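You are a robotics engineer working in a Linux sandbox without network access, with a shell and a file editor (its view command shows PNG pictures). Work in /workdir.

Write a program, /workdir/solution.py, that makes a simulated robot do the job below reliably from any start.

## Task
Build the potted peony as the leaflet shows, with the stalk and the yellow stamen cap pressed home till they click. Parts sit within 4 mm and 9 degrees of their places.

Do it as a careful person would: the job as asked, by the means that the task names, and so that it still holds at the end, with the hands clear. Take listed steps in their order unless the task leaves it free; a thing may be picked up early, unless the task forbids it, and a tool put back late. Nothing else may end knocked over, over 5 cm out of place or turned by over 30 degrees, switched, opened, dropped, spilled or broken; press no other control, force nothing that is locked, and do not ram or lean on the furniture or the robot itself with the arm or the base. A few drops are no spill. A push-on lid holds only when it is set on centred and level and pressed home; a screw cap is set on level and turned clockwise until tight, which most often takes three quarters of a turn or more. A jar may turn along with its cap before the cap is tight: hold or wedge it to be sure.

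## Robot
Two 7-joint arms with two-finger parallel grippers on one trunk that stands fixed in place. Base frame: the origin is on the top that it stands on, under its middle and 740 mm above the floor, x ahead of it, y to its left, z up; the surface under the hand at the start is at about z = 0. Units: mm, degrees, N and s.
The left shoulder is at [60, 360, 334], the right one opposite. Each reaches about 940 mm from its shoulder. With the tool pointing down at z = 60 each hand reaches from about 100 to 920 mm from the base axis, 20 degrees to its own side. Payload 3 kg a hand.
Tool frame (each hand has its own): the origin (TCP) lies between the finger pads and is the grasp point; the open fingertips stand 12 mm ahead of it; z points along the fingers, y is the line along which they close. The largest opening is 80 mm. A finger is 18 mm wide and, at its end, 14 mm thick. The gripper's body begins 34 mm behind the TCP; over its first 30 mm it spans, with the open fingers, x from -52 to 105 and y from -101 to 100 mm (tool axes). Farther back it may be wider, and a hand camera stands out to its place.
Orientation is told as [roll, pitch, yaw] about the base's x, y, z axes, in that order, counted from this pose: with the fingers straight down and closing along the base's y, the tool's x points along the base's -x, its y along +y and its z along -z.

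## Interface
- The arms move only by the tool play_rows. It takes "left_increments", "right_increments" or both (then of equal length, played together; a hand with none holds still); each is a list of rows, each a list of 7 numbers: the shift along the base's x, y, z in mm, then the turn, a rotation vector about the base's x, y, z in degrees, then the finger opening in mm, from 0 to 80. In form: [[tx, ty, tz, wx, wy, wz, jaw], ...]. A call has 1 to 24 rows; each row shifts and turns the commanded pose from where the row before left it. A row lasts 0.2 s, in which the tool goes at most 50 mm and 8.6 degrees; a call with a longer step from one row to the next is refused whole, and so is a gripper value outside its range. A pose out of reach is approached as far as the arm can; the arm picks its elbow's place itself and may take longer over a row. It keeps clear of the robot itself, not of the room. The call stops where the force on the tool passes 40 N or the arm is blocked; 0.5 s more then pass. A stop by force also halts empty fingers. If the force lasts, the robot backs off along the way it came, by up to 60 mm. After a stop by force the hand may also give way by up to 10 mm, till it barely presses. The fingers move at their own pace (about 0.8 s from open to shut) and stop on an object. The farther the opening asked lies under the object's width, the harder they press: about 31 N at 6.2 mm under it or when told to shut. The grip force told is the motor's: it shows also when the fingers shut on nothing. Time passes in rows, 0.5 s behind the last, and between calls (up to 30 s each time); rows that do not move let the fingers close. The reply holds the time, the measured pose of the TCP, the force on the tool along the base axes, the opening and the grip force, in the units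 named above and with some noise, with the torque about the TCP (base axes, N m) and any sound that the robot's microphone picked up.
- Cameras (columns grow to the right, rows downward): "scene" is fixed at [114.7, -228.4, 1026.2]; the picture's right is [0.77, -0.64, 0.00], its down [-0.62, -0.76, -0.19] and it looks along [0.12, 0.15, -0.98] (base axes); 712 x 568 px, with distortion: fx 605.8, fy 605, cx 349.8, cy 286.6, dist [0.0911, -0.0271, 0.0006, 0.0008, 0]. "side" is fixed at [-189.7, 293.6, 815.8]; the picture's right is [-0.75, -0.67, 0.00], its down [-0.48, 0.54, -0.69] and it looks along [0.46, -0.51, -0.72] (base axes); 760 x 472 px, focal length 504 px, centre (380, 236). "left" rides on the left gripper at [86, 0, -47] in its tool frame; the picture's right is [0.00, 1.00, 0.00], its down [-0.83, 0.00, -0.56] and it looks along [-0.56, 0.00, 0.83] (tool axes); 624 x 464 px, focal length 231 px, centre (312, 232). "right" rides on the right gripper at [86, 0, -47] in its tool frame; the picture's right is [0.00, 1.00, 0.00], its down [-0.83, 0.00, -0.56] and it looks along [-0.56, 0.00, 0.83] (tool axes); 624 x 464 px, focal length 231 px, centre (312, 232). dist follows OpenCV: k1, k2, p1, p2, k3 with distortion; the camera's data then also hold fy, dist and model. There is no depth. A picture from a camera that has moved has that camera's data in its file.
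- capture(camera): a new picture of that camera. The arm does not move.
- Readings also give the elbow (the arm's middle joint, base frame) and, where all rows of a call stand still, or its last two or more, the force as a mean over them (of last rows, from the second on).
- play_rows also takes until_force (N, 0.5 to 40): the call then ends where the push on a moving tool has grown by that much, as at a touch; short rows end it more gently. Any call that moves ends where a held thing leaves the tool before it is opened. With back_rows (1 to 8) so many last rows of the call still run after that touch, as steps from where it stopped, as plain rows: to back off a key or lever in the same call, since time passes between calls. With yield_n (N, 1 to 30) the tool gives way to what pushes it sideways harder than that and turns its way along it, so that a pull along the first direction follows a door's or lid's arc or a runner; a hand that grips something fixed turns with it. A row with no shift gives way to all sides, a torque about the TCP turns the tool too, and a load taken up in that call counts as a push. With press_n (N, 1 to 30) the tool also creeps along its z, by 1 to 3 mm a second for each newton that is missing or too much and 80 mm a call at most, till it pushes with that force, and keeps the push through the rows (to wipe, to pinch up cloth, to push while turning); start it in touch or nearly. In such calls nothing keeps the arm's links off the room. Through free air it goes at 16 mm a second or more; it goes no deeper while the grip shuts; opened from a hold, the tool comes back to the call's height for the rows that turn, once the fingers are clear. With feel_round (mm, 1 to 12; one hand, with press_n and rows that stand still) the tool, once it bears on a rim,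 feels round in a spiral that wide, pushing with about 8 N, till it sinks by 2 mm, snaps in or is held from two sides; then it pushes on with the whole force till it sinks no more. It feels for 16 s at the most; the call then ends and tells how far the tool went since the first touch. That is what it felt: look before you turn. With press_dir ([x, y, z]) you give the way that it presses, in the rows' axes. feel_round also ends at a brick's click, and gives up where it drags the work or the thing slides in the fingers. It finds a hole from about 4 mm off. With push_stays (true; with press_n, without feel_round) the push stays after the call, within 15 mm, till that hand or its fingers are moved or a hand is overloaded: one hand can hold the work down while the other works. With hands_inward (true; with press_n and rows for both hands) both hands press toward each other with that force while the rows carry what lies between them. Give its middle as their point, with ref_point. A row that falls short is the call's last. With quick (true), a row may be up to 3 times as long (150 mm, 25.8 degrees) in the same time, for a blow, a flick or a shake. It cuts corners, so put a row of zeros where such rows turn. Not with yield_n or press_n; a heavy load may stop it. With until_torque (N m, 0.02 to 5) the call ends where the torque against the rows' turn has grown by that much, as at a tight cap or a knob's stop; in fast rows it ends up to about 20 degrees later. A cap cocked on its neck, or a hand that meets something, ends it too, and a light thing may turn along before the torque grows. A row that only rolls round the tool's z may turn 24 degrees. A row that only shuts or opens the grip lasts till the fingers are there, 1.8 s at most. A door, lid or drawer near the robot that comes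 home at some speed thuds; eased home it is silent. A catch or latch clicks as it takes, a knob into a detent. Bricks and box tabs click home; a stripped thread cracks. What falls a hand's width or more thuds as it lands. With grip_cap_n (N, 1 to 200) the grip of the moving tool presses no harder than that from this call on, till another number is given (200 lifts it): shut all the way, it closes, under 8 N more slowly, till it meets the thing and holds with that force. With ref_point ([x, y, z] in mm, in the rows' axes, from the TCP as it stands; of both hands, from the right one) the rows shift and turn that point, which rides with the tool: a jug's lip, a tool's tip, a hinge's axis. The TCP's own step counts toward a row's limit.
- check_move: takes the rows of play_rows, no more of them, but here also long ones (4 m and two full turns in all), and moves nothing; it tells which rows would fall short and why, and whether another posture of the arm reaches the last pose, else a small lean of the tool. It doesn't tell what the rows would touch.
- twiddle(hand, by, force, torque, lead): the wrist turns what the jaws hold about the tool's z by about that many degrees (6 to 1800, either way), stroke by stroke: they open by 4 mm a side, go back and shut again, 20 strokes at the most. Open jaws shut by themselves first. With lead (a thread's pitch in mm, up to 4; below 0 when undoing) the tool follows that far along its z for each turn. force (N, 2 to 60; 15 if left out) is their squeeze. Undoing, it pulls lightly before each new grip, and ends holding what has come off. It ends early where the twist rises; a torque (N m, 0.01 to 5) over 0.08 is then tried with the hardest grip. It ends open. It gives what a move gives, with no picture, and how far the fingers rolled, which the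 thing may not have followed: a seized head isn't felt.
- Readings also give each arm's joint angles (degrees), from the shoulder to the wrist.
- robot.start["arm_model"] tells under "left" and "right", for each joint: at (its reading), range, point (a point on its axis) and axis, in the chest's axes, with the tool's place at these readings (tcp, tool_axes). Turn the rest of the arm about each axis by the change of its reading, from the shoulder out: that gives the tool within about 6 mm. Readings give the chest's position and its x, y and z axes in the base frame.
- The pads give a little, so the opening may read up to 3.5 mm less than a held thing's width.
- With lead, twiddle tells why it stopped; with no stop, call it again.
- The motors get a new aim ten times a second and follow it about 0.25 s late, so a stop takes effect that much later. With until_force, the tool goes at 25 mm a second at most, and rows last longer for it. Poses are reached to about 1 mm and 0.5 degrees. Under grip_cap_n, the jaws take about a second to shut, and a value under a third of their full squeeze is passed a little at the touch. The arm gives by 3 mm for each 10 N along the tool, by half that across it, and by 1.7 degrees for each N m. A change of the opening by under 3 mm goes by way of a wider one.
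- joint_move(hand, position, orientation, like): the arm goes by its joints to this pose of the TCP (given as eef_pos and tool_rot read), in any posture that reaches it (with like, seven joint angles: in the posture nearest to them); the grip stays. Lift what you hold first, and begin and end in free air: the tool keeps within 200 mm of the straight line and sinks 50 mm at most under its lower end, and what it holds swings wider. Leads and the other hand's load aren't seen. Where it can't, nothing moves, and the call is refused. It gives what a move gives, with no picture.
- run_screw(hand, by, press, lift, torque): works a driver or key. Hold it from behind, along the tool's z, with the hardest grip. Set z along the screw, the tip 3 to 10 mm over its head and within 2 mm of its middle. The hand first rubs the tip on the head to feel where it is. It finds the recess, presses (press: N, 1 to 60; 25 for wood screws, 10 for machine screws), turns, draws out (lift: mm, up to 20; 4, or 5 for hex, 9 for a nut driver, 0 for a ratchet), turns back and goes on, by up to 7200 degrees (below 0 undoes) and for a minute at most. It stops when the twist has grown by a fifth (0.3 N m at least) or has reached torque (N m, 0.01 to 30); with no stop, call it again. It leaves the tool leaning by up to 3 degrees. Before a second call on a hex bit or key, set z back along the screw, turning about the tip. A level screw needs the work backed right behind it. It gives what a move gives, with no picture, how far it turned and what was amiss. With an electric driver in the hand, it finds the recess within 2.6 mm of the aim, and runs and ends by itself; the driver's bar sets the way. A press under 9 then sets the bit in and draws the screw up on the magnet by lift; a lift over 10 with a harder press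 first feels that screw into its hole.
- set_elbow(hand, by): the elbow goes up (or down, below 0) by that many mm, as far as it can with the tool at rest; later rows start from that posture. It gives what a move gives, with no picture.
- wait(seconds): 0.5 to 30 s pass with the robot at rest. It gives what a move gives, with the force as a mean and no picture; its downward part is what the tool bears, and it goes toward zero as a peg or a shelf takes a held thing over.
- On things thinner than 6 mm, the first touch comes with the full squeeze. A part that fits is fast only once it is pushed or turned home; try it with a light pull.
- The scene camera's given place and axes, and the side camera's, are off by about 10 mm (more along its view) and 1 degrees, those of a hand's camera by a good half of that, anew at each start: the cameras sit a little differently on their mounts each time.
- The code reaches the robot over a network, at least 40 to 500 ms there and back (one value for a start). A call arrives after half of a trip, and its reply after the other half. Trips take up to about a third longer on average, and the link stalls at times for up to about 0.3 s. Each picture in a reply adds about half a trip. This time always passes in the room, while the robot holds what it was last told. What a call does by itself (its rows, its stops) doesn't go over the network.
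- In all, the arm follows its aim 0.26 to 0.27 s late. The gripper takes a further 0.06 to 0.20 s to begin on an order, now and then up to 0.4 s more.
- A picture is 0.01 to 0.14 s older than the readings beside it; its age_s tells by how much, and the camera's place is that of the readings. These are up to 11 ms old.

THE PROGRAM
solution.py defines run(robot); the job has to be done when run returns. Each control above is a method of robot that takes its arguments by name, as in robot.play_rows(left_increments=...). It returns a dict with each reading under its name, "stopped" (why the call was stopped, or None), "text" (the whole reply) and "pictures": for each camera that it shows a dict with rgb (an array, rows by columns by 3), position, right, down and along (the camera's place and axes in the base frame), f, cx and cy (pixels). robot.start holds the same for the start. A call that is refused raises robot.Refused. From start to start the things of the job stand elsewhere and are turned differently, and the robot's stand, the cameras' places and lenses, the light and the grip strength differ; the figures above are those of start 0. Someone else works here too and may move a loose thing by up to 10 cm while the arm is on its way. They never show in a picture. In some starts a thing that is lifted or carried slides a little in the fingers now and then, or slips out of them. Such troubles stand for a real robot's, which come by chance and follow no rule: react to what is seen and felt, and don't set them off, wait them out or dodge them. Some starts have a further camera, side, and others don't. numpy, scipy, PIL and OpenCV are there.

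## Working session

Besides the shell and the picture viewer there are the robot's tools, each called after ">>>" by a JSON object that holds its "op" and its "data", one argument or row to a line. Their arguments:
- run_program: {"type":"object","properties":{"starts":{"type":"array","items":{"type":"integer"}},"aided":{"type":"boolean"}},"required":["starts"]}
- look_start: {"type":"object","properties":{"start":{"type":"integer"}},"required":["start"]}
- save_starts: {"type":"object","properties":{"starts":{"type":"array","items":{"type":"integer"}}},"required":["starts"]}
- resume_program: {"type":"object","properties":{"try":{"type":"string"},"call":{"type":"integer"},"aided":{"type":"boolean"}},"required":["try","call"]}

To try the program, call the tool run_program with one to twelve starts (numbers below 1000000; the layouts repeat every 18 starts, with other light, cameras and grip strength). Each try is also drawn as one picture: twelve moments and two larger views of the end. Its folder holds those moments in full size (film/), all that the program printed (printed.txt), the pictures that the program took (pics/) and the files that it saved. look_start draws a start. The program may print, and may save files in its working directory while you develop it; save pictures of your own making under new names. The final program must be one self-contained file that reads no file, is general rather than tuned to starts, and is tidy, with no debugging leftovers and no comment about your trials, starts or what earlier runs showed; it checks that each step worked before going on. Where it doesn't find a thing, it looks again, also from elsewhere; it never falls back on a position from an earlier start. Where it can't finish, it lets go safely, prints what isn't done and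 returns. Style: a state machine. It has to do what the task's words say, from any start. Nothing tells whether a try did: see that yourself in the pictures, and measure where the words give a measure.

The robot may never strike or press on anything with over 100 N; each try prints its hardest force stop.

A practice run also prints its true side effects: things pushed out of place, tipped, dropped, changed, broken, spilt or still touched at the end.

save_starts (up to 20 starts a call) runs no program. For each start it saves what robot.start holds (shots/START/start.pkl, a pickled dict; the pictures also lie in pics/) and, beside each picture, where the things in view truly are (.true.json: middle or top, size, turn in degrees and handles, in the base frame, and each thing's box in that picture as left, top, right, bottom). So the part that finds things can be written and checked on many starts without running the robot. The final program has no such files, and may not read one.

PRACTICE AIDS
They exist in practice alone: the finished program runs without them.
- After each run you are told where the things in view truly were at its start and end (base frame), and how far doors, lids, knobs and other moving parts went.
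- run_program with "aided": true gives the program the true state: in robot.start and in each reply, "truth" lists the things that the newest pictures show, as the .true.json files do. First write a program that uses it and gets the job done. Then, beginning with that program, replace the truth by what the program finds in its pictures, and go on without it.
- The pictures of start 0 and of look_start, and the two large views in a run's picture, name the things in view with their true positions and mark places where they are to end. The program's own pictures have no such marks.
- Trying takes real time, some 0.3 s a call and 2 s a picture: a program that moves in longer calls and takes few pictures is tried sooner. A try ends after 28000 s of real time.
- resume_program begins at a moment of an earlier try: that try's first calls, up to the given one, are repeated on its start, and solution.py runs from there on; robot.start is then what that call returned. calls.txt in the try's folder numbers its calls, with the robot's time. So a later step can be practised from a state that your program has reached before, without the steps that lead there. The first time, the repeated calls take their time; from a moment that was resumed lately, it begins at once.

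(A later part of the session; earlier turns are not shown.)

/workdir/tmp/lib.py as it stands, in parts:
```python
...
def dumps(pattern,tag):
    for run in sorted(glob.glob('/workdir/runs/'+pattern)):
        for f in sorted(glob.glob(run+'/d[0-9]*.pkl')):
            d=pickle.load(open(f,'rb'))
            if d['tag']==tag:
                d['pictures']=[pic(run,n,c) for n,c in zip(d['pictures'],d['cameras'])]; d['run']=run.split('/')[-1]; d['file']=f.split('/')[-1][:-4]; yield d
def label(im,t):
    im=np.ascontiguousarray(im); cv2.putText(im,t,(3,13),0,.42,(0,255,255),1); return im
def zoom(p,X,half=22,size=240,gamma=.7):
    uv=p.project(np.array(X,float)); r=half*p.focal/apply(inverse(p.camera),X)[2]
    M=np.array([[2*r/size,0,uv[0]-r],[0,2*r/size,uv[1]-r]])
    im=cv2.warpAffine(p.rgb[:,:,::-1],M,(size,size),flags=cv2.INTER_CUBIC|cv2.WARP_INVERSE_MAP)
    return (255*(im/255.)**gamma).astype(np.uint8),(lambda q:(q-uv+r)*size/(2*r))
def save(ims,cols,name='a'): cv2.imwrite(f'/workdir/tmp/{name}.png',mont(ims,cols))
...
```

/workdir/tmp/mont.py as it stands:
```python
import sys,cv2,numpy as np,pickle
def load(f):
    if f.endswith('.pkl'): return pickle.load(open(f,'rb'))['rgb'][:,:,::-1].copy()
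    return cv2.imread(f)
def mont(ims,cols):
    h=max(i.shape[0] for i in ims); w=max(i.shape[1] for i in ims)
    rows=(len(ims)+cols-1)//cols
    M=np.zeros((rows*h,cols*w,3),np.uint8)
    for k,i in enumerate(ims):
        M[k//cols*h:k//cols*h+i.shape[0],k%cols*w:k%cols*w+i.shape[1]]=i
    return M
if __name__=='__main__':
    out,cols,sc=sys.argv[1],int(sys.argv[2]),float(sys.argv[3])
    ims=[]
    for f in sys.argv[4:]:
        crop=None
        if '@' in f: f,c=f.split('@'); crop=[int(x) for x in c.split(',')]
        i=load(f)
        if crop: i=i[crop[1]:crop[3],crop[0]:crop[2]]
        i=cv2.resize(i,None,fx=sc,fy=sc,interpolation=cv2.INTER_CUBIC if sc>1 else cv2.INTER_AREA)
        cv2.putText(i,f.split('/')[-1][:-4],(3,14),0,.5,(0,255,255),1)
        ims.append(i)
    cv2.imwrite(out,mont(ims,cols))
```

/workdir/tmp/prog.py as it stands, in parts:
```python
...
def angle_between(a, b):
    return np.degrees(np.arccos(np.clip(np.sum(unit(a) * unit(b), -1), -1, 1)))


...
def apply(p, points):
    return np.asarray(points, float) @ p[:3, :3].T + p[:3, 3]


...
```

```bash
cd /workdir; sed -n 1,300p src/60_builder.py
```

```text
# ---------------------------------------------------------------------------------------------------- the job

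HOVER = 62
APPROACH = 50
NEAR = 27
LIFT = 58
DEPTHS = (35, 25, 18, 13, 9.5, 7, 5)
TOUCH = 3.0
PRESS = 14.0
TRIES = 10


def mouth_height(kind):
    """How high over the pot's bottom the part's foot meets what it goes into or onto."""
    return SOCKET_MOUTH if kind is STALK else TIP_HEIGHT


def threading(cost, name, frame, grip, depth):
    """The way from over the plant to where the part is threaded so deep, and on to where the hand is drawn back."""
    mouth = mouth_height(PARTS[name])
    over, threaded = [frame @ pose((mouth + height) * Z) @ grip.held for height in (HOVER, -depth)]
    return Option(cost, [over, threaded], grip.opening, [threaded @ pose(-APPROACH * Z)])


def threading_depths(name):
    room = mouth_height(PARTS[name]) - seat_height(name)
    return [room] if name == "stalk" else [depth for depth in DEPTHS if depth <= room]


def share_in_sight(eye, points, blockers):
    rays = points - eye
    return np.mean(free_ranges(eye, unit(rays), blockers) > np.linalg.norm(rays, axis=1))


def tilt_of(place):
    return angle_between(place[:3, 2], Z)


class Builder:
    """The state machine: each state is a method that returns the next one, or raises a Setback."""

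    def __init__(self, robot):
        self.arms = Arms(robot)
        self.todo = list(PARTS)
        self.early = []
        self.mat = None
        self.casts = {}
        self.places = {}
        self.hand = HANDS[0]
        self.grip = None
        self.taken_from = None
        self.way_out = []
        self.released = False
        self.clicked = False
        self.setbacks = 0

    def run(self):
        state = self.get_bearings
        while state:
            try:
                dbg_state(self, state)  #DBG
                state = state()
            except Setback as setback:
                print(f"{self.name if self.todo else 'At the end'}: {setback}")
                state = self.recover

    # what is known

    @property
    def name(self):
        """The part in work: one that is dealt with early, else the leaflet's next."""
        return (self.early + self.todo)[0]

    @property
    def kind(self):
        return PARTS[self.name]

    @property
    def plant(self):
        return self.places["pot"]

    @property
    def built(self):
        return [name for name in PARTS if name not in self.todo]

    def remember(self, name, place, slop=0.0):
        self.places[name], self.arms.things[name] = place, PARTS[name].solids(place, slop)

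    def forget(self, name):
        self.places.pop(name, None)
        self.arms.things.pop(name, None)

    def move_plant(self, found, height):
        """Shifts the plant so that its axis, at this height, lies where that of the found pose does."""
        shift = apply(found, height * Z) - apply(self.plant, height * Z)
        for name in self.built:
            self.remember(name, shifted(self.places[name], shift))

    def take_stock(self, pictures, names):
        """Finds these loose parts anew in the pictures, the large ones first; the part in work is a twin's last."""
        for name in names:
            self.forget(name)
        maps = {}
        for name in sorted(names, key=lambda n: (n != "pot", -PARTS[n].radius - PARTS[n].length / 8, n == self.name)):
            kind = PARTS[name]
            height = 68 if kind is POT else 10 if kind is STALK else 28 if kind.colour in ("pale", "pink") else 18
            if height not in maps:
                screens = [moved_balls(self.places[n], PARTS[n].spheres()) + [0, 0, 0, 3]
                           for n in {"pot", *self.built} if n in self.places]
                maps[height] = colour_maps(pictures, self.casts, height, np.concatenate([np.zeros((0, 4))] + screens))
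            taken = furniture(self.mat) + robot_stand() + [cylinder(self.mat @ pose(HOLDER), 28, 0, 100)]
            taken += [s for n, p in self.places.items() for s in PARTS[n].solids(p, 8)]
            place = spot(kind, maps[height], taken)
            if kind is STALK and place is None:
                self.remember(name, self.mat @ pose(HOLDER + MAT_TOP * Z), 12)
            elif kind is STALK:
                self.remember(name, on_its_side(kind, place[:3, 3] + 6 * Z, azimuth_of(place[:3, 0])), 7)
            elif place is not None:
                self.remember(name, place, 7)

    def holds_part(self):
        return self.grip is not None and abs(self.arms.opening(self.hand) - self.grip.width) < 3.5 + 0.15 * self.grip.width

    def check_hold(self):
        if not self.holds_part():
            raise Setback(f"it is not in the fingers, which read {self.arms.opening(self.hand)} mm")

    def hold(self, grip):
        self.grip = grip
        self.arms.load[self.hand] = moved_balls(inverse(grip.held), self.kind.spheres())

    def let_go(self):
        self.arms.set_jaws(self.hand, self.grip.opening)
        self.arms.load[self.hand], self.grip = np.zeros((0, 4)), None

    def take_way_out(self):
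        while self.way_out:
            if self.arms.slide(self.hand, self.way_out.pop(0), 10):
                raise Setback("the hand was stopped as it drew back")

    def hands_from(self, first):
        """Both hands, one after the other, each with the other one parked; after some setbacks, the other way round."""
        for hand in (first, OTHER[first])[::1 if self.setbacks % 6 < 3 else -1]:
            self.arms.park(OTHER[hand])
            yield hand

    # looking

    def look_round(self, hands, views):
        pictures = []
        for hand in hands:
            self.arms.park(OTHER[hand])
            for options in survey_views(hand, self.mat, views):
                ranked = self.arms.ranked(hand, options)
                if ranked:
                    pictures.append(self.arms.look(hand, ranked))
        return pictures

    def look_twice(self, hand, centre, eyes, target):
        """Two pictures of the target, from eyes that lie well apart as seen from the centre."""
        first = self.arms.look(hand, self.arms.ranked(hand, views_from(eyes, target)))
        return [first, self.arms.look(hand, self.arms.ranked(hand, views_from(apart_from(first, centre, eyes), target)))]

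    def look_closely(self, hand, centre, elevations, ignore):
        solids = Solids(self.arms.solids(ignore))
        eyes = [(cost, eye) for cost, eye in eyes_round(centre, elevations) if line_is_free(eye, centre, solids)]
        return self.look_twice(hand, centre, eyes, centre)

    # ways to take and to put

    def taking(self, place, grip, tool, far):
        """The way to the tool pose for the grip, from the far pose; an upright stalk is drawn up out of its hole."""
        onward = [shifted(tool, LIFT * place[:3, 2])] if self.kind is STALK and not lies(place) else []
        return Option(grip.cost + angle_between(tool[:3, 2], -Z) / 4, [far, tool @ pose(-NEAR * Z), tool],
                      grip.opening, onward, grip)

    def takings(self, hand, place, enough=10, suits=None):
        """Ways for the hand to take the part from this place, with any grip or with one that suits."""
        solids, body, options = Solids(self.arms.solids([self.name])), moved_balls(place, self.kind.spheres()), []
        for grip in filter(suits, grips_at(self.kind, place)):
            tool = place @ grip.taken
            option = self.taking(place, grip, tool, tool @ pose(-APPROACH * Z))
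            if option.onward or solids.clearances(body[:, :3] - APPROACH * tool[:3, 2], body[:, 3]) > 0:
                options.append(option)
        return self.arms.ranked(hand, options, [self.name], enough)

    def cramped_takings(self, hand, place):
        """Ways to take the part where there is little room: with the grips varied a bit, and a bend in the way in."""
        planner, solids, random = Planner(self.arms, hand), Solids(self.arms.solids([self.name])), self.arms.random
        grips, middle, tried = grips_at(self.kind, place), pose(self.kind.middle(place)), []
        count = 4000 // len(grips) + 1
        for grip in grips:
            spins, leans = turn(Z, random.uniform(-8, 8, count)), turn(Y, random.uniform(-4, 4, count))
            tools, hand_at = middle @ spins @ inverse(middle) @ place @ grip.taken @ leans, hand_balls(grip.opening)
            rooms = np.minimum(*[planner.hand_gaps(tools @ pose(-back * Z), np.r_[hand_at, WRIST_BALLS], solids)
                                 for back in (0, NEAR)])
            tried += [(rooms[k], replace(grip, held=grip.held @ leans[k]), tools[k])
                      for k in np.argsort(-rooms)[:3] if rooms[k] > SNUG]
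        options = []
        for _, grip, tool in sorted(tried, key=lambda t: t[1].cost - 5 * min(t[0], 6))[:80]:
            load = moved_balls(inverse(grip.held), self.kind.spheres())
            fars = random.permutation(planner.bends(tool @ pose(-NEAR * Z), grip.opening, load, solids))
            options += [self.taking(place, grip, tool, far) for far in fars[:5]]
        return self.arms.ranked(hand, options, [self.name])

    def good_takings(self, hand, place):
        """The best few ways to take the part in which it can also be threaded."""
        good = (option for option in self.takings(hand, place, 16) if self.threadings(hand, option.detail, 1))
        return [] if self.early else list(itertools.islice(good, 3))

    def righting_takings(self, hand, place):
        """Ways to take a lying part in which it can be stood upright."""
        return self.takings(hand, place, 4, Grip.can_stand_it) if lies(place) and self.kind is not STALK else []

    def stays_in_reach(self, places):
        """Whether the part could be taken from each of these places when the plant has grown up to it."""
        if np.linalg.norm(self.kind.middle(places[0]) - self.plant[:3, 3]) > 200 + self.kind.radius:
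            return True
        for hand in HANDS:
            self.arms.park(hand)
        things = self.arms.things
        self.arms.things = things | {name: [cylinder(self.plant, PARTS[name].radius + 4, seat_height(name),
                                                     seat_height(name) + max(PARTS[name].length, 30))]
                                     for name in self.todo[:self.todo.index(self.name)]}
        in_reach = all(any(len(self.takings(hand, place, 2)) == 2 for hand in HANDS) for place in places)
        self.arms.things = things
        return in_reach

    def spins(self):
        """How the part may be turned on the plant: the small spray's leaves go between those of the large one."""
        if self.kind is not SMALL_SPRAY:
            return np.arange(0, 360, 15.0)
        return azimuth_of((inverse(self.plant) @ self.places["large leaf spray"])[:3, 0]) + np.array([60, 180, 300])

    def held_shape(self):
        return STALK_FOOT if self.kind is STALK else self.kind.shape

    def threadings(self, hand, grip, enough=10):
        """Ways to thread the part that leave it in sight from the other hand's side."""
        azimuths = np.arange(0, 360, 15)
        core, holder = self.held_shape().core.points, moved_balls(grip.held, hand_balls(grip.width))
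        eyes = core.mean(0) + 125 * heading(azimuths, self.kind.sight[1])
        roomy = (cdist(eyes, holder[:, :3]) - holder[:, 3]).min(1) > 45
        sight = np.array([share_in_sight(eye, core, holder) for eye in eyes]) * roomy
        options = []
        for spin in self.spins():
            frame = self.plant @ turn(Z, spin)
            facing = np.maximum(0, heading(azimuths + azimuth_of(frame[:3, 0])) @ (-SIDE[hand] * Y)) ** 2
            for k, depth in enumerate(threading_depths(self.name)):
                options.append(threading(8 * k - 40 * facing @ sight / facing.sum(), self.name, frame, grip, depth))
        return self.arms.ranked(hand, options, enough=enough)

    def puttings(self):
        """Ways to put the held part down where the mat has room: upright if that can be done, or where it was."""
        kind = self.kind
        steps = [np.arange(kind.radius + 25 - half, half - kind.radius - 24, 20) for half in MAT_HALF]
        spots = apply(self.mat, np.stack(np.meshgrid(*steps, [MAT_TOP]), -1).reshape(-1, 3))
        others = self.arms.room[2:] + [s for shape in self.arms.things.values() for s in shape]
        room = Solids(others).clearances(spots[:, None] + 20 * Z, kind.radius + 60.0)
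        shade = np.maximum(0, 180 + kind.radius - np.linalg.norm(spots - self.plant[:3, 3], axis=1))
        costs = np.linalg.norm(spots - [360, 140 * SIDE[self.hand], 0], axis=1) / 12 - room / 2 + shade / 2
        attitudes = [(lean, self.grip.standing(lean)) for lean in (0, 8, 15)] * (kind is not STALK)
        attitudes += [(60, on_its_side(kind, kind.radius * Z, 0) @ turn(Z, 180.0) @ self.grip.standing(0))] * kind.rolls
        places = [(200, self.taken_from)]
        for k, spin, (cost, attitude) in itertools.product(np.argsort(costs)[:6], range(0, 360, 30), attitudes):
            if room[k] > -45:
                places.append((costs[k] + cost, pose(spots[k]) @ turn(Z, float(spin)) @ attitude))
        options = []
        for cost, place in places:
            tool = place @ self.grip.held
            onward = [tool @ pose(-APPROACH * Z)]
            options.append(Option(cost, [shifted(tool, LIFT * Z), tool], self.grip.opening, onward, place))
        return self.arms.ranked(self.hand, options, enough=24)

    def put_down(self, options):
        option = self.arms.travel(self.hand, options)
        *self.way_out, down = option.path
        self.arms.slide(self.hand, shifted(down, 10 * Z))
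        self.arms.slide(self.hand, down, 2, until_force=TOUCH)
        self.let_go()
        self.remember(self.name, option.detail, 7)
        self.way_out = option.onward
        self.take_way_out()

    # states

    def get_bearings(self):
        """Finds the mat, calibrates the hand cameras on the table and the leaflet, and takes stock of the parts."""
        arms = self.arms
        arms.room = unknown_room()
        pictures = [arms.look(hand, arms.ranked(hand, first_views(hand))) for hand in HANDS]
        self.mat = find_mat(pictures)
        arms.room = table_and_mat(self.mat) + furniture(self.mat) + unseen_parts(self.mat)
        pictures += self.look_round(HANDS, TABLE_VIEWS + LEAFLET_VIEWS)
        arms.mount_error = calibrate(pictures)
        for picture in pictures:
            picture.camera = picture.tool @ LENS @ arms.mount_error[picture.hand]
        self.mat = find_mat(pictures)
        arms.room = table_and_mat(self.mat) + furniture(self.mat)
        self.casts = {hand: mat_chroma([p for p in pictures if p.hand == hand], self.mat) for hand in HANDS}
```

```bash
cd /workdir; sed -n 301,600p src/60_builder.py; cat src/dev_tail.py
```

```text
        dbg_dump("survey", pictures=pictures, mat=self.mat)  #DBG
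        self.take_stock(pictures, self.todo)
        return self.find

    def survey(self):
        """Looks over the whole table again for the parts that are still loose."""
        pictures = self.look_round(HANDS, TABLE_VIEWS)
        dbg_dump("resurvey", pictures=pictures, mat=self.mat, places=self.places, todo=self.todo)  #DBG
        self.take_stock(pictures, self.todo)
        if self.name in self.places:
            self.released = False
            return self.find
        if self.kind is POT:
            raise Setback("it is nowhere to be seen")
        return self.next_part if self.early else self.check

    def find(self):
        """Measures from close by how the next part lies."""
        if self.name not in self.places:
            return self.survey
        place, kind = self.places[self.name], self.kind
        self.hand = next(self.hands_from(HANDS[bool(place[1, 3] < 0)]))
        height = 12 if lies(place) else kind.shape.core.points[0, 2] + MAT_TOP / 2
        pictures = self.look_closely(self.hand, kind.middle(place) * [1, 1, 0] + height * Z, (52, 63), [self.name])
        found = kind.shape.fit(pictures, resting_poses(kind, place), (15, 15, 9))
        dbg_dump("find", pictures=pictures, name=self.name, guess=place, found=found)  #DBG
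        if found is None:
            self.take_stock(pictures, [self.name])
            if self.setbacks % 2:
                self.forget(self.name)
            raise Setback("it is not where it was seen")
        self.remember(self.name, at_rest(kind, found))
        if kind is not POT:
            return self.next_part if self.early and self.stays_in_reach([self.places[self.name]]) else self.pick
        return self.level_pot if tilt_of(found) > LEVEL and self.setbacks < TRIES / 2 else self.next_part

    def level_pot(self):
        """Pushes a pot that leans on the mat's edge onto the mat or off it, with the fingers low on its wall."""
        arms, pot = self.arms, self.plant
        overhang = np.clip(MAT_TOP / np.tan(np.radians(tilt_of(pot))), 25, 66)
        others, options = [s for name, shape in arms.things.items() if name != "pot" for s in shape], []
        for (turned, push), swerve in itertools.product([(180, overhang - 8), (0, 74 - overhang)], (0, 20, -20, 40, -40)):
            frame = pose((*pot[:2, 3], MAT_TOP + 22)) @ turn(Z, azimuth_of(pot[:3, 2]) + turned + swerve)
            way = push / np.cos(np.radians(swerve))
            room = Solids(others + robot_stand()).clearances(apply(frame, [way * X]), 50.0)
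            for lean, roll in itertools.product((18, 25, 35), (0.0, 90.0, 180.0, 270.0)):
                opening, reach = (0.0, 51) if roll % 180 else (30.0, 43)
                slant = turn(Y, -float(lean)) @ pose(rotation=DOWN) @ turn(Z, roll) @ pose(-FINGERTIP * Z)
                start, end = [frame @ pose(x * X) @ slant for x in (-35 - reach, way - reach)]
                cost = way / 3 - room / 2 + abs(swerve) / 3 - turned / 4 + reach
                options += [Option(cost, [start, end], opening, detail=apply(frame, way * X))] * int(room > 0)
        for self.hand in self.hands_from(self.hand):
            if ranked := arms.ranked(self.hand, options, ["pot"]):
                arms.set_jaws(self.hand, max(option.opening for option in ranked))
                option = arms.travel(self.hand, ranked)
                arms.set_jaws(self.hand, option.opening)
                *self.way_out, end = option.path
                arms.slide(self.hand, end, 4, until_force=PRESS)
                dbg("  pushed", difference(end, arms.tool(self.hand))[0], arms.reply[self.hand + "_force"])  #DBG
                self.remember("pot", pose(option.detail - 26 * Z), 10)
                self.take_way_out()
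                self.setbacks += 1
                return self.find
        raise Setback("there is no room to push it level")

    def look_ahead(self):
        """Has a part looked at now if the plant, by the time that the part is wanted, may keep the hands from it."""
        if self.name not in self.places:
            return self.next_part
        kind, place = self.kind, self.places[self.name]
        middle = kind.middle(place) * [1, 1, 0] + MAT_TOP * Z
        guesses = [pose(middle, place[:3, :3])]
        guesses += [on_its_side(kind, middle + kind.radius * Z, azimuth) for azimuth in (0, 60, 120)] * kind.rolls
        return self.next_part if self.stays_in_reach(guesses) else self.find

    def pick(self):
        """Takes the part with a grip in which it can be threaded or, failing that, moved to a better place."""
        place = self.places[self.name]
        for takings in self.good_takings, self.righting_takings, self.takings, self.cramped_takings:
            for hand in self.hands_from(self.hand):
                if options := takings(hand, place):
                    self.hand = hand
                    self.take(options, place)
                    return self.move_aside if self.early else self.carry
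        raise Setback("neither hand can get at it")

    def take(self, options, place):
        arms, hand = self.arms, self.hand
        arms.set_jaws(hand, max(option.opening for option in options))
        option = arms.travel(hand, options)
        arms.set_jaws(hand, option.opening)
        arms.rest(hand)
        if not self.kind.shape.still_at(arms.capture(hand), place):
            raise Setback("it has moved")
        far, near, taken = option.path
        self.way_out = [far]
        arms.settle(hand, near)
        self.way_out = [near, far]
        stopped = arms.slide(hand, taken, 5, until_force=TOUCH)
        if np.linalg.norm(difference(arms.tool(hand), taken)[0]) > 3:
            raise Setback(f"the fingers did not get round it: {stopped}")
        self.grip, self.taken_from = option.detail, place
        arms.set_jaws(hand, 0)
        arms.rest(hand)
        dbg("  shut", arms.opening(hand), self.grip.width, difference(taken, arms.tool(hand))[0], angle_between(taken[:3, 2], -Z))  #DBG
        self.check_hold()
        self.forget(self.name)
        self.hold(self.grip)
        self.way_out = option.onward or self.way_out
        self.take_way_out()
        self.check_hold()

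    def move_aside(self):
        """Puts the part down so that it can be taken with a better grip."""
        self.arms.park(OTHER[self.hand])
        options = self.puttings()
        load, self.arms.load[self.hand] = self.arms.load[self.hand], np.zeros((0, 4))
        better = (o for o in options if not lies(o.detail) or self.righting_takings(self.hand, o.detail)
                  or self.good_takings(self.hand, o.detail))
        better = list(itertools.islice(better, 3))
        self.arms.load[self.hand] = load
        self.put_down(better or options)
        self.setbacks += 1
        return self.next_part if self.early else self.find if self.setbacks < TRIES else self.finish

    def carry(self):
        """Brings the part over the plant."""
        arms = self.arms
        arms.park(OTHER[self.hand])
        options = self.threadings(self.hand, self.grip)
        if not options:
            return self.move_aside
        option = arms.travel(self.hand, options)
        arms.rest(self.hand)
        self.check_hold()
        arms.claim(self.hand, option.path + option.onward)
        return self.aim

    def aim(self):
        """The other hand measures the held part and what it is to meet, in the same two pictures."""
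        arms, kind, shape, tool = self.arms, self.kind, self.held_shape(), self.arms.tool(self.hand)
        part = tool @ inverse(self.grip.held)
        core, mouth = apply(part, shape.core.points), apply(self.plant, mouth_height(kind) * Z)
        centre = apply(part, shape.core.points[0] * Z)
        holder, body = arms.spheres(self.hand, loaded=False), Solids(kind.solids(part, 2))
        eyes = [(cost + 40 * (1 - share), eye) for cost, eye in eyes_round(centre, kind.sight)
                if (share := share_in_sight(eye, core, holder)) > 0.35
                and line_is_free(eye, mouth, body) and share_in_sight(eye, mouth[None], holder)]
        pictures = self.look_twice(OTHER[self.hand], centre, eyes, (centre + mouth) / 2)
        self.check_hold()
        guide = POT.shape if kind is STALK else plain(stalk_tip(TIP_HEIGHT, min(TIP_HEIGHT - seat_height(self.name), 35)))
        plant = guide.fit(pictures, [self.plant], (15, 15, 3), 0.3)
        swing = min(12, 900 / (np.linalg.norm(centre - tool[:3, 3]) + 1))
        swung = tool @ turn(Y, swing * np.arange(-3, 4)) @ inverse(self.grip.held)
        guesses = np.concatenate([turned_about(p, shape.core.points[0, 2], leanings(12, 12)) for p in swung])
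        found = shape.fit(pictures, guesses, (12, 12, 12))
        dbg_aim(self, pictures, part, found, plant)  #DBG
        if plant is None:
            self.move_plant(seek_plant(pictures, self.plant, seat_height(self.name)), 0)
            raise Setback("the plant is not where it was seen")
        self.move_plant(plant, mouth_height(kind))
        if found is None:
            raise Setback("it is not to be made out in the hand")
        self.hold(replace(self.grip, held=inverse(found) @ arms.tool(self.hand)))
        return self.thread

    def thread(self):
        """Lines the part up, and lowers it gently as far as the hand has room."""
        arms, hand = self.arms, self.hand
        arms.claim(hand, None)
        level = with_axis(arms.tool(hand) @ inverse(self.grip.held), self.plant[:3, 2])
        spin = azimuth_of((inverse(self.plant) @ level)[:3, 0])
        if self.kind is SMALL_SPRAY:
            spin = min(self.spins(), key=lambda s: angle_between(heading(s), heading(spin)))
        frame = self.plant @ turn(Z, spin)
        for depth in threading_depths(self.name):
            option = threading(0, self.name, frame, self.grip, depth)
            if arms.can_slide(hand, [arms.tool(hand), *option.path, *option.onward], self.grip.opening):
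                break
        else:
            raise Setback("the hand has no room to thread it")
        over, threaded = option.path
        arms.slide(hand, over)
        self.way_out = [over]
        arms.settle(hand, between(over, threaded, (HOVER - 6) / (HOVER + depth)))
        self.check_hold()
        home = mouth_height(self.kind) - seat_height(self.name)
        goal = shifted(threaded, -2 * frame[:3, 2]) if depth == home else threaded
        arms.sounds.clear()
        stopped = arms.slide(hand, goal, 4, until_force=TOUCH)
        reached = depth - difference(threaded, arms.tool(hand))[0] @ frame[:3, 2]
        dbg("  threaded", depth, reached, arms.reply[hand + "_force"], arms.opening(hand))  #DBG
        if self.kind in (STALK, CAP) and stopped and reached > 2.5 and not arms.heard_click():
            arms.slide(hand, goal, 2, until_force=PRESS)
        elif reached < min(depth, 10) - 2:
            raise Setback("it did not go on")
        self.check_hold()
        self.clicked = arms.heard_click()
        if self.kind is STALK and not self.clicked:
            raise Setback("it did not click")
        self.way_out = option.onward
        self.remember(self.name, frame @ pose(seat_height(self.name) * Z))
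        return self.release

    def release(self):
        self.released = True
        self.let_go()
        self.arms.rest(self.hand)
        self.take_way_out()
        self.clicked = self.clicked or self.arms.heard_click()
        return self.check

    def check(self):
        """Makes sure that the part sits in its place on the plant."""
        kind, seat = self.kind, self.plant @ pose(seat_height(self.name) * Z)
        centre = apply(seat, kind.shape.core.points[0] * Z)
        pictures = self.look_closely(next(self.hands_from(OTHER[self.hand])), centre, kind.sight, [self.name, "stalk"])
        found = kind.shape.fit(pictures, [seat], (12, 12, 4) if kind is STALK else (4, 4, 8))
        dbg_dump("check", pictures=pictures, name=self.name, guess=seat, found=found)  #DBG
        if found is None:
            raise Setback("it is not seen in its place")
        dbg("  seat", apply(inverse(seat), found[:3, 3]), angle_between(found[:3, 2], seat[:3, 2]), azimuth_of(found[:3, 0]))  #DBG
        if kind is CAP and not self.clicked:
            self.remember(self.name, found)
            return self.press_cap
        if kind is STALK:
            self.move_plant(found @ pose(-SOCKET_FLOOR * Z), TIP_HEIGHT)
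            seat = self.plant @ pose(SOCKET_FLOOR * Z)
        off = apply(found, kind.shape.core.points[0] * Z) - apply(seat, kind.shape.core.points[0] * Z)
        if np.linalg.norm(off) > 4 or angle_between(found[:3, 2], seat[:3, 2]) > 9:
            raise Setback("it does not sit in its place")
        self.remember(self.name, seat @ turn(Z, azimuth_of((inverse(seat) @ found)[:3, 0])))
        return self.next_part

    def press_cap(self):
        """Pushes the cap home with the shut fingers."""
        arms, hand = self.arms, self.hand
        top = seat_height(self.name) + CAP.length + FINGERTIP
        paths = [[self.plant @ turn(Z, spin) @ pose((top + height) * Z, DOWN) for height in (APPROACH, -8)]
                 for spin in np.arange(0, 360, 30.0)]
        arms.park(OTHER[hand])
        arms.set_jaws(hand, 0)
        options = arms.ranked(hand, [Option(0, path, 0) for path in paths], ["stalk", self.name, self.built[-1]])
        *self.way_out, pressed = arms.travel(hand, options).path
        arms.settle(hand, between(self.way_out[0], pressed, 0.6))
        arms.slide(hand, pressed, 2, until_force=PRESS)
        dbg("  pressed", difference(pressed, arms.tool(hand))[0], arms.reply[hand + "_force"])  #DBG
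        self.take_way_out()
        self.clicked = arms.heard_click()
        if not self.clicked:
            raise Setback("it did not click")
        return self.check

    def next_part(self):
        if (self.early or self.todo).pop(0) == "pot":
            self.early = self.todo[2:]
        self.released = self.clicked = False
        self.setbacks = self.arms.whim = 0
        return self.look_ahead if self.early else self.find if self.todo else self.finish

    def recover(self):
        """Gets the hand clear and takes the step up again, with a growing liking for other ways to do it."""
        self.setbacks += 1
        self.arms.whim = 5.0 * self.setbacks
        self.arms.claim(self.hand, None)
        if self.setbacks > TRIES + 3:
            print("Not done:", ", ".join(self.todo) or "drawing the hands back")
            return None
        if self.grip and not self.holds_part():
            self.let_go()
        self.take_way_out()
        if self.setbacks > TRIES or not self.todo:
            return self.finish
        if not self.casts:
            return self.get_bearings
        if self.released:
            return self.check if self.setbacks % 3 else self.survey
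        if self.grip:
            return self.move_aside if self.early or self.setbacks % 5 == 0 and self.kind is not STALK else self.carry
        return self.next_part if self.early and self.setbacks > 4 else self.find

    def finish(self):
        """Puts down what is still held, and draws both hands away."""
        if self.grip:
            self.put_down(self.puttings())
        for hand in HANDS:
            self.arms.park(hand)
        print("Not done: " + ", ".join(self.todo) if self.todo else "The peony is built.")
        return None


def run(robot):
    Builder(robot).run()


# ---- development only
import pickle, time, os
np.set_printoptions(suppress=True, precision=2, linewidth=200)
_state = {"n": 0, "robot": None, "truth": {}}


def _fmt(a):
    if isinstance(a, (float, np.floating)): return "%.2f" % a
    if isinstance(a, np.ndarray) and a.shape == (4, 4): return "%s z%s" % (np.round(a[:3, 3], 1), np.array2string(a[:3, 2], precision=3))
    return str(a)


def dbg(*a):
    r = _state["robot"]
    print("[%s c%s]" % (r.time if r else "", r.calls if r else ""), *[_fmt(x) for x in a], flush=True)


def dbg_picture(p):
    _state["n"] += 1
    p.number = _state["n"]
    r = _state["robot"]
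    if r is None or not r.save: return
    d = {k: v for k, v in p.__dict__.items() if k != "rgb"}
    d["png"] = cv2.imencode(".png", p.rgb)[1]
    d["truth"] = r.truth
    pickle.dump(d, open("p%03d.pkl" % p.number, "wb"))


def dbg_dump(tag, **k):
    r = _state["robot"]
    if r is None or not r.save: return
    _state["d"] = _state.get("d", 0) + 1
    k["tag"] = tag
    if "pictures" in k:
        k["cameras"] = [p.camera for p in k["pictures"]]
        k["pictures"] = [p.number for p in k["pictures"]]
    k["truth"] = list(_state["truth"].values())
    pickle.dump(k, open("d%03d.pkl" % _state["d"], "wb"))


def dbg_joints(hand, goal, got, refused=False):
    if _state["robot"].save:
        open("moves.txt", "a").write(" ".join([hand, str(int(refused))] + ["%.1f" % x for x in np.r_[_state["from"], goal, got]]) + "\n")
    if refused: dbg("refused", hand, _state["from"].round(), goal.round())
    elif np.abs(goal - got).max() > 15: dbg("joints off", hand, goal, got - goal)


class Spy:
    def __init__(s, robot, save=True):
        s.r, s.start, s.Refused, s.time, s.calls, s.truth, s.save = robot, robot.start, robot.Refused, 0, 0, robot.start.get("truth"), save
        s.keep(s.truth)

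    def keep(s, truth):
        seen = {}
        for t in truth or []:
            seen.setdefault(t["name"], []).append(t)
        for n, ts in seen.items():
            for t in ts:
                key = (n, tuple(t["centre"])) if n in ("stem sleeve", "folded teal t-shirt") else n
                _state["truth"][key] = t

    def __getattr__(s, name):
        def call(**k):
            s.calls += 1
            o = getattr(s.r, name)(**k)
            s.time = o.get("time", s.time)
            if name == "capture": s.truth = o.get("truth"); s.keep(s.truth)
            if o.get("heard"): dbg("heard", o["heard"])
            if o.get("stopped") and "as much as was asked" not in o["stopped"]: dbg("STOPPED", name, o["stopped"][:70], [(o[h + "_eef_pos"], o[h + "_opening"]) for h in HANDS if h + " hand" in o["stopped"]], o.get("hardest press of base, trunk or arm so far"))
            return o
        return call


_run = run


def run(robot):
    _state["robot"] = Spy(robot)
    t = time.process_time()
    try:
        _run(_state["robot"])
    finally:
        dbg("cpu", time.process_time() - t, "pictures", _state["n"], "MB", __import__("resource").getrusage(0).ru_maxrss // 1024)


def dbg_fit(shape, pictures, poses, best, total, count):
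    _state["fit"] = (total / np.maximum(count, 1), count)
    if _state["robot"] is not None:
        t, c = agreement(shape.whole, pictures, np.array(poses))
        dbg("  fit", [p.number for p in pictures], total / np.maximum(count, 1), count, (t - .3 * c).round(), best)


TRUE_NAMES = {"pot": "weighted pot", "stalk": "flower stalk", "lower sleeve": "stem sleeve", "upper sleeve": "stem sleeve"}


def dbg_state(b, state):
    _state["s"] = _state.get("s", 0) + 1
    dbg(state.__name__, (b.early + b.todo)[:1], b.hand, "s%d cpu %.0f" % (_state["s"], time.process_time()))
    plain = lambda v: {"grip": vars(v)} if isinstance(v, Grip) else v
    d = dict(b={k: plain(v) for k, v in vars(b).items() if k != "arms" and not callable(v)}, state=state.__name__,
             arms={k: v for k, v in vars(b.arms).items() if k in ("jaws", "mount_error", "load", "claimed", "whim", "trail")},
             things={n: [vars(s) for s in ss] for n, ss in b.arms.things.items()},
             reply={k: v for k, v in b.arms.reply.items() if k.startswith(("left_", "right_"))})
    if _state["robot"].save: pickle.dump(d, open("s%03d.pkl" % _state["s"], "wb"))
    elif _state.get("folder"): pickle.dump(d, open(_state["folder"] + "/s%03d.pkl" % _state["s"], "wb"))


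def dbg_aim(b, pictures, part, found, plant):
    dbg_dump("aim", pictures=pictures, name=b.name, guess=part, found=found, plant=plant, plant_guess=b.plant, tool=b.arms.tool(b.hand))
    dbg("  eyes", [(round(azimuth_of(p.eye - part[:3, 3])), round(np.linalg.norm(p.eye - part[:3, 3]))) for p in pictures])
    if found is not None:
        h = inverse(found) @ b.arms.tool(b.hand); g = b.grip.held
        dbg("  in hand", inverse(b.arms.tool(b.hand))[:3, :3] @ (found[:3, 3] - part[:3, 3]), "tilt", angle_between(found[:3, 2], part[:3, 2]),
            "tcp r,h", np.hypot(*h[:2, 3]), h[2, 3], "lean", angle_between(h[:3, 2], -Z), "was", angle_between(g[:3, 2], -Z))
    if plant is not None:
        dbg("  plant", apply(plant, 246 * Z) - apply(b.plant, 246 * Z), apply(plant, 246 * Z))


def dbg_slide(arms, hand, goal):
    _state["slide"] = arms.posture(hand), arms.tool(hand)


def dbg_slid(arms, hand):
    if "slide" not in _state: return
    q, t = _state.pop("slide")
    f = arms.kinematics[hand].follow(q, along([t, arms.tool(hand)]))
    if f is None or np.abs(f[-1] - arms.posture(hand)).max() > 4: dbg("  drift", hand, q.round(), None if f is None else (f[-1] - q).round(), (arms.posture(hand) - q).round())
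```

```bash
cd /workdir; cat tmp/t48.py; cat tmp/scene.py; cat tmp/fake2.py; for r in runs/018_*; do echo $r; tail -n 3 $r/printed.txt | cut -c1-200; done; grep -h "left the tool" runs/01[1-8]*/printed.txt | cut -c1-170
```

```text
exec(open('/workdir/tmp/lib.py').read())
dbg_fit=lambda *a:None
def rev(p,L=17.2): return p@pose(L*Z)@turn(X,180.)
ims=[]
for d in dumps('01[4-8]_*','find'):
    if d['name']!='stamen cap': continue
    pics=d['pictures']; t=[x for x in pics[0].truth if x['name']=='stamen cap']
    f=CAP.shape.fit(pics,resting_poses(CAP,d['guess']),(15,15,9))
    if f is None: print(d['run'],d['file'],None); continue
    c=[refine(CAP.shape.whole,pics,p,5) for p in (f,rev(f))]
    tt=t and t[0]; 
    bore=[agreement(CAP_BORE,pics,p[None]) for p in c]
    print(d['run'][2:],d['file'],tt and (tt['centre'],tt['tilt'],tt['yaw']),[(_fmt(p[:3,2].round(1)),round(CAP.shape.merit(pics,p)),'bore %.0f/%d'%(b[0][0],b[1][0]),'mid',apply(p,10*Z).round().tolist()) for p,b in zip(c,bore)])
"""a builder in a made-up state, on the kinematic stand-in"""
import sys,time,numpy as np
sys.path.insert(0,'/workdir/tmp')
from fake import make
P={}; exec(open('/workdir/tmp/prog.py').read(),P); globals().update({k:v for k,v in P.items() if not k.startswith('__')})
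def scene(name,pot,mat=(365,0)):
    f=make(P,17); P['_state']['robot']=spy=Spy(f,save=False); b=Builder(spy); b.mat=pose((*mat,0)); b.casts={1:1}
    b.arms.room=table_and_mat(b.mat)+furniture(b.mat)
    b.todo=list(PARTS)[list(PARTS).index(name):]
    b.remember('pot',pose(pot))
    for n in b.built[1:]: b.remember(n,b.plant@pose(seat_height(n)*Z))
    for h in HANDS: b.arms.park(h)
    return b
def load(path):
    import pickle
    d=pickle.load(open(path,'rb')); f=make(P,17); P['_state']['robot']=spy=Spy(f,save=False); b=Builder(spy)
    for k,v in d['b'].items(): setattr(b,k,Grip(**v['grip']) if isinstance(v,dict) and 'grip' in v else v)
    for k,v in d['arms'].items(): setattr(b.arms,k,v)
    b.arms.things={n:[Solid(**s) for s in ss] for n,ss in d['things'].items()}
    b.arms.room=table_and_mat(b.mat)+furniture(b.mat)
    for h in HANDS: f.q[h]=np.array(d['reply'][h+'_joint angles']); f.op[h]=d['reply'][h+'_opening']
    if "pot" in b.places: b.remember("pot",b.plant)
    b.arms.reply=f.reply(); print('state',d['state'],[b.name],b.hand,'setbacks',b.setbacks)
    return b
def why(b,hand,options,ignore=()):
    from collections import Counter
    pl=Planner(b.arms,hand); S=Solids(b.arms.solids(ignore)); out=Counter(); best={}
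    named=[('stand',s) for s in robot_stand()]+[('room%d'%i,s) for i,s in enumerate(b.arms.room)]+[(n,s) for n,ss in b.arms.things.items() for s in ss]
    def culprit(tools,sp,ign):
        c=sp[:,:3]@np.array(tools)[:,:3,:3].transpose(0,2,1)+np.array(tools)[:,None,:3,3]
        return min([(sphere_clearances(pl.other_arm,c,sp[:,3]).min(),'otherarm')]+[(Solids([s]).clearances(c,sp[:,3]).min(),n) for n,s in named if n not in ign])
    for o in options:
        steps=along(o.path); loaded=b.arms.on_tool(hand,o.opening)
        g=pl.hand_gaps(steps,hand_balls(o.opening),S).min() if steps else 45
        if g<SNUG: k='slide:'+culprit(steps,hand_balls(o.opening),ignore)[1]
        elif (g:=pl.hand_gaps(o.path[:1],loaded,pl.solids)[0])<(5 if steps else VIEW_ROOM): k='start:'+culprit(o.path[:1],loaded,())[1]
        elif not len(ps:=pl.arm.solutions(o.path[0])): k='noIK'
        elif (g:=pl.gaps(ps,loaded,pl.solids).max())<4: k='armgap'
        elif pl.with_posture(o,S) is None: k='glide'
        else: k='OK'
        out[k]+=1; best[k]=max(best.get(k,-99),g)
        if k=='armgap' and g>-8:
            q=ps[pl.gaps(ps,loaded,pl.solids).argmax()]; c,r,l=pl.arm.body(q,loaded); m=l>=2; print('      armgap %.1f'%g,q.round(),'solids %.0f other %.0f'%(pl.solids.clearances(c[:,m],r[m]+ARM_ROOM*(l[m]<7))[0],sphere_clearances(pl.other_arm,c[:,m],r[m])[0])) if out[k]%5==1 else 0
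    print('  ',hand,len(options),{k:(v,round(float(best[k]),1)) for k,v in out.items()})
def why_pick(b):
    r=b.arms.ranked
    for h in HANDS:
        b.arms.park(OTHER[h]); b.arms.ranked=lambda hand,options,ignore=(),enough=10: why(b,hand,options,ignore)
        b.takings(h,b.places[b.name]); b.arms.ranked=r
"""planning test: kinematic robot, vision replaced by the truth"""
import sys,pickle,time,numpy as np,glob,json
sys.path.insert(0,'/workdir/tmp')
from fake import make
P={}; exec(open('/workdir/tmp/prog.py').read(),P); globals().update({k:v for k,v in P.items() if not k.startswith('__')})
def truth(s):
    tr=[]
    for g in sorted(glob.glob(f'/workdir/shots/{s}/pics/*.true.json')):
        t=json.load(open(g))
        for x in (t if isinstance(t,list) else t['things']):
            if not any(y['name']==x['name'] and y['centre']==x['centre'] for y in tr): tr.append(x)
    return tr
def go(s,verbose):
    f=make(P,s); tr=truth(s); st=(np.array([t for t in tr if t['name']=='leaflet'][0]['centre'])-[260,0,0]); mat=pose((st[0],st[1],0))
    T={}
    for n,k in PARTS.items():
        c=[t for t in tr if t['name']==TRUE_NAMES.get(n,n)]
        if not c: print('missing',n); t=dict(centre=[st[0],st[1]-200 if 'upper' in n else st[1]+150,0],yaw=0,tilt=0,foot_top_z=[8,0],name=n)
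        else: t=c[-1 if 'upper' in n else 0]
        if 'upper' in n and len(c)<2: print('one sleeve')
        p=np.array(t['centre'],float)
        if 'spray' in n: p-=heading(t['yaw'])*(17 if 'large' in n else 12)
        if t['tilt']<5 and t['foot_top_z'][0]>-1: T[n]=pose((*p[:2],t['foot_top_z'][0]))@turn(Z,float(t['yaw']))
        else:
            q=apply(inverse(mat),p)[:2]; e=np.abs(q)-MAT_HALF; ax=e.argmax(); out=np.eye(3)[ax]*np.sign(q[ax])
            R=turn(np.cross(Z,out),float(t['tilt'] or 15))@turn(Z,float(t['yaw'])); h={'pot':33}.get(n,k.length/2 if k.rolls else 7 if n=='calyx' else 10 if 'spray' in n else 14)
            if t['tilt']>80: p[2]=k.radius
            T[n]=pose(p)@R@pose(-h*Z)
    P['find_mat']=lambda p:mat; P['calibrate']=lambda p:dict.fromkeys(HANDS,np.eye(4)); P['mat_chroma']=lambda p,m:0
    P['_state']['robot']=spy=Spy(f,save=False); b=Builder(spy); log=[]
    import os,shutil; fo=f'/workdir/tmp/fk{s}'; shutil.rmtree(fo,ignore_errors=True); os.makedirs(fo); P['_state'].update(folder=fo,s=0)
    if not verbose: P['dbg']=lambda *a:log.append(a)
    def stock(pictures,names):
        for n in names: b.remember(n,T[n],7)
    b.take_stock=stock; moved=set(); pd=b.put_down
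    def put_down(o): was=T[b.name][:2,3].round(); pd(o); moved.add(b.name); print('   moved','early' if b.early else '',b.name,was,'->',b.places[b.name][:2,3].round(),'lies' if lies(b.places[b.name]) else '')
    b.put_down=put_down
    def fit(self,pictures,guesses,reach,firm=15):
        if sys._getframe(1).f_code.co_name=='find':
            if (b.setbacks and b.name=='pot') or b.name in moved: T[b.name]=b.places[b.name] if lies(b.places[b.name]) else with_axis(b.places[b.name],Z); moved.discard(b.name); T[b.name]=at_rest(b.kind,T[b.name])
            return T[b.name]
        vis=[self.core.seen(p,guesses[21 if len(guesses)==49 else 0][None])[3].mean().round(2).item() for p in pictures]
        if min(vis)<.3: print('   low vis',b.name,sys._getframe(1).f_code.co_name,vis)
        return guesses[21] if len(guesses)==49 else guesses[0]
    Shape.fit=fit; Shape.still_at=lambda *a:True
    b.holds_part=lambda:b.grip is not None; b.arms.heard_click=lambda:True
    op=b.arms.opening; b.arms.opening=lambda h:b.grip.width if b.grip and h==b.hand and b.arms.jaws[h]==0 else op(h)
    rec=b.recover
    def recover():
        if b.setbacks>=6 and not b.early and not b.grip and not b.released:
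            print('   SKIP',b.name,T[b.name][:3,3].round(),'from pot',(T[b.name][:2,3]-b.plant[:2,3]).round(),'tilt',tilt_of(T[b.name]).round(),'mat',mat[:2,3]); b.remember(b.name,b.plant@pose(seat_height(b.name)*Z)); return b.next_part
        return rec()
    b.recover=recover
    def pr(*a):
        if a!=getattr(pr,'last',0): print('   ',*a,[x[0] for x in log if x[0] in dir(b)][-1:],'s%d'%P['_state']['s'])
        pr.last=a
    if not verbose: P['print']=pr
    t=time.process_time(); print('== start',s,'pot',T['pot'][:2,3]); b.run(); print('   calls',spy.calls,'cpu %.0f'%(time.process_time()-t),'noroute',sum(a[0]=='no route' for a in log),'depths',[round(a[1]) for a in log if a[0]=='  threaded'],'lean',[round(a[4]) for a in log if a[0]=='  shut'],flush=True)
for s in sys.argv[2:]: go(int(s),sys.argv[1]=='v')
runs/018_start18
[2002.7 c968] finish ['stamen cap'] left s163 cpu 493
Not done: stamen cap
[2007.3 c970] cpu 491.92 pictures 143 MB 313
runs/018_start19
[249.4 c128] recover ['small petal ring'] right s49 cpu 82
Not done: stalk, large leaf spray, lower sleeve, small leaf spray, upper sleeve, calyx, large petal ring, medium petal ring, small petal ring, stamen cap
[249.4 c128] cpu 80.08 pictures 26 MB 305
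runs/018_start22
[1191.6 c665] finish [] right s112 cpu 284
The peony is built.
[1195.5 c666] cpu 282.06 pictures 99 MB 412
runs/018_start24
[1255.5 c685] finish [] right s115 cpu 252
The peony is built.
[1259.2 c686] cpu 250.26 pictures 102 MB 304
runs/018_start28
[1216.0 c621] joints off right [ 20.78  -1.46  28.23 138.87 -92.92  77.75   9.56] [ 7.72 -0.04 -7.73  0.03 -0.18 -0.05 -0.26]
The peony is built.
[1219.2 c622] cpu 229.92 pictures 98 MB 303
runs/018_start33
[950.6 c546] finish ['small leaf spray'] left s95 cpu 270
Not done: small leaf spray, upper sleeve, calyx, large petal ring, medium petal ring, small petal ring, stamen cap
[957.1 c549] cpu 268.20 pictures 85 MB 330
[297.8 c3] STOPPED joint_move stopped (left hand): the held thing left the tool; the commanded pose is now the measured one None
[442.6 c282] STOPPED joint_move stopped (left hand): the held thing left the tool; the commanded pose is now the measured one None
upper sleeve: the left arm was stopped on its way: stopped (left hand): the held thing left the tool; the commanded pose is now the measured one
[598.8 c324] STOPPED joint_move stopped (left hand): the held thing left the tool; the commanded pose is now the measured one None
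upper sleeve: the left arm was stopped on its way: stopped (left hand): the held thing left the tool; the commanded pose is now the measured one
[457.8 c243] STOPPED joint_move stopped (left hand): the held thing left the tool; the commanded pose  [([270.3, 182.1, 77.6], 0.1)] None
small leaf spray: the left arm was stopped on its way: stopped (left hand): the held thing left the tool; the commanded pose is now the measured one
[743.5 c440] STOPPED joint_move stopped (left hand): the held thing left the tool; the commanded pose  [([455.5, 246.9, 155.9], 0.0)] None
small leaf spray: the left arm was stopped on its way: stopped (left hand): the held thing left the tool; the commanded pose is now the measured one
```

```bash
cd /workdir; cat > tmp/t50.py <<'E'
exec(open('/workdir/tmp/lib.py').read())
dbg_fit=lambda *a:None
ims=[]
for d in dumps('01[4-8]_*','find'):
    if d['name']!='stamen cap': continue
    pics=d['pictures']; f=d['found']
    if f is None: continue
    for p in pics:
        im,m=zoom(p,apply(f,10*Z),16,150,.8); ims.append(label(im,d['run'][2:].replace('_start','/')+' %d'%angle_between(p.eye-apply(f,10*Z),f[:3,2])))
print(len(ims)); save(ims[:40],10)
E
python3 tmp/t50.py
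```

```text
34
```

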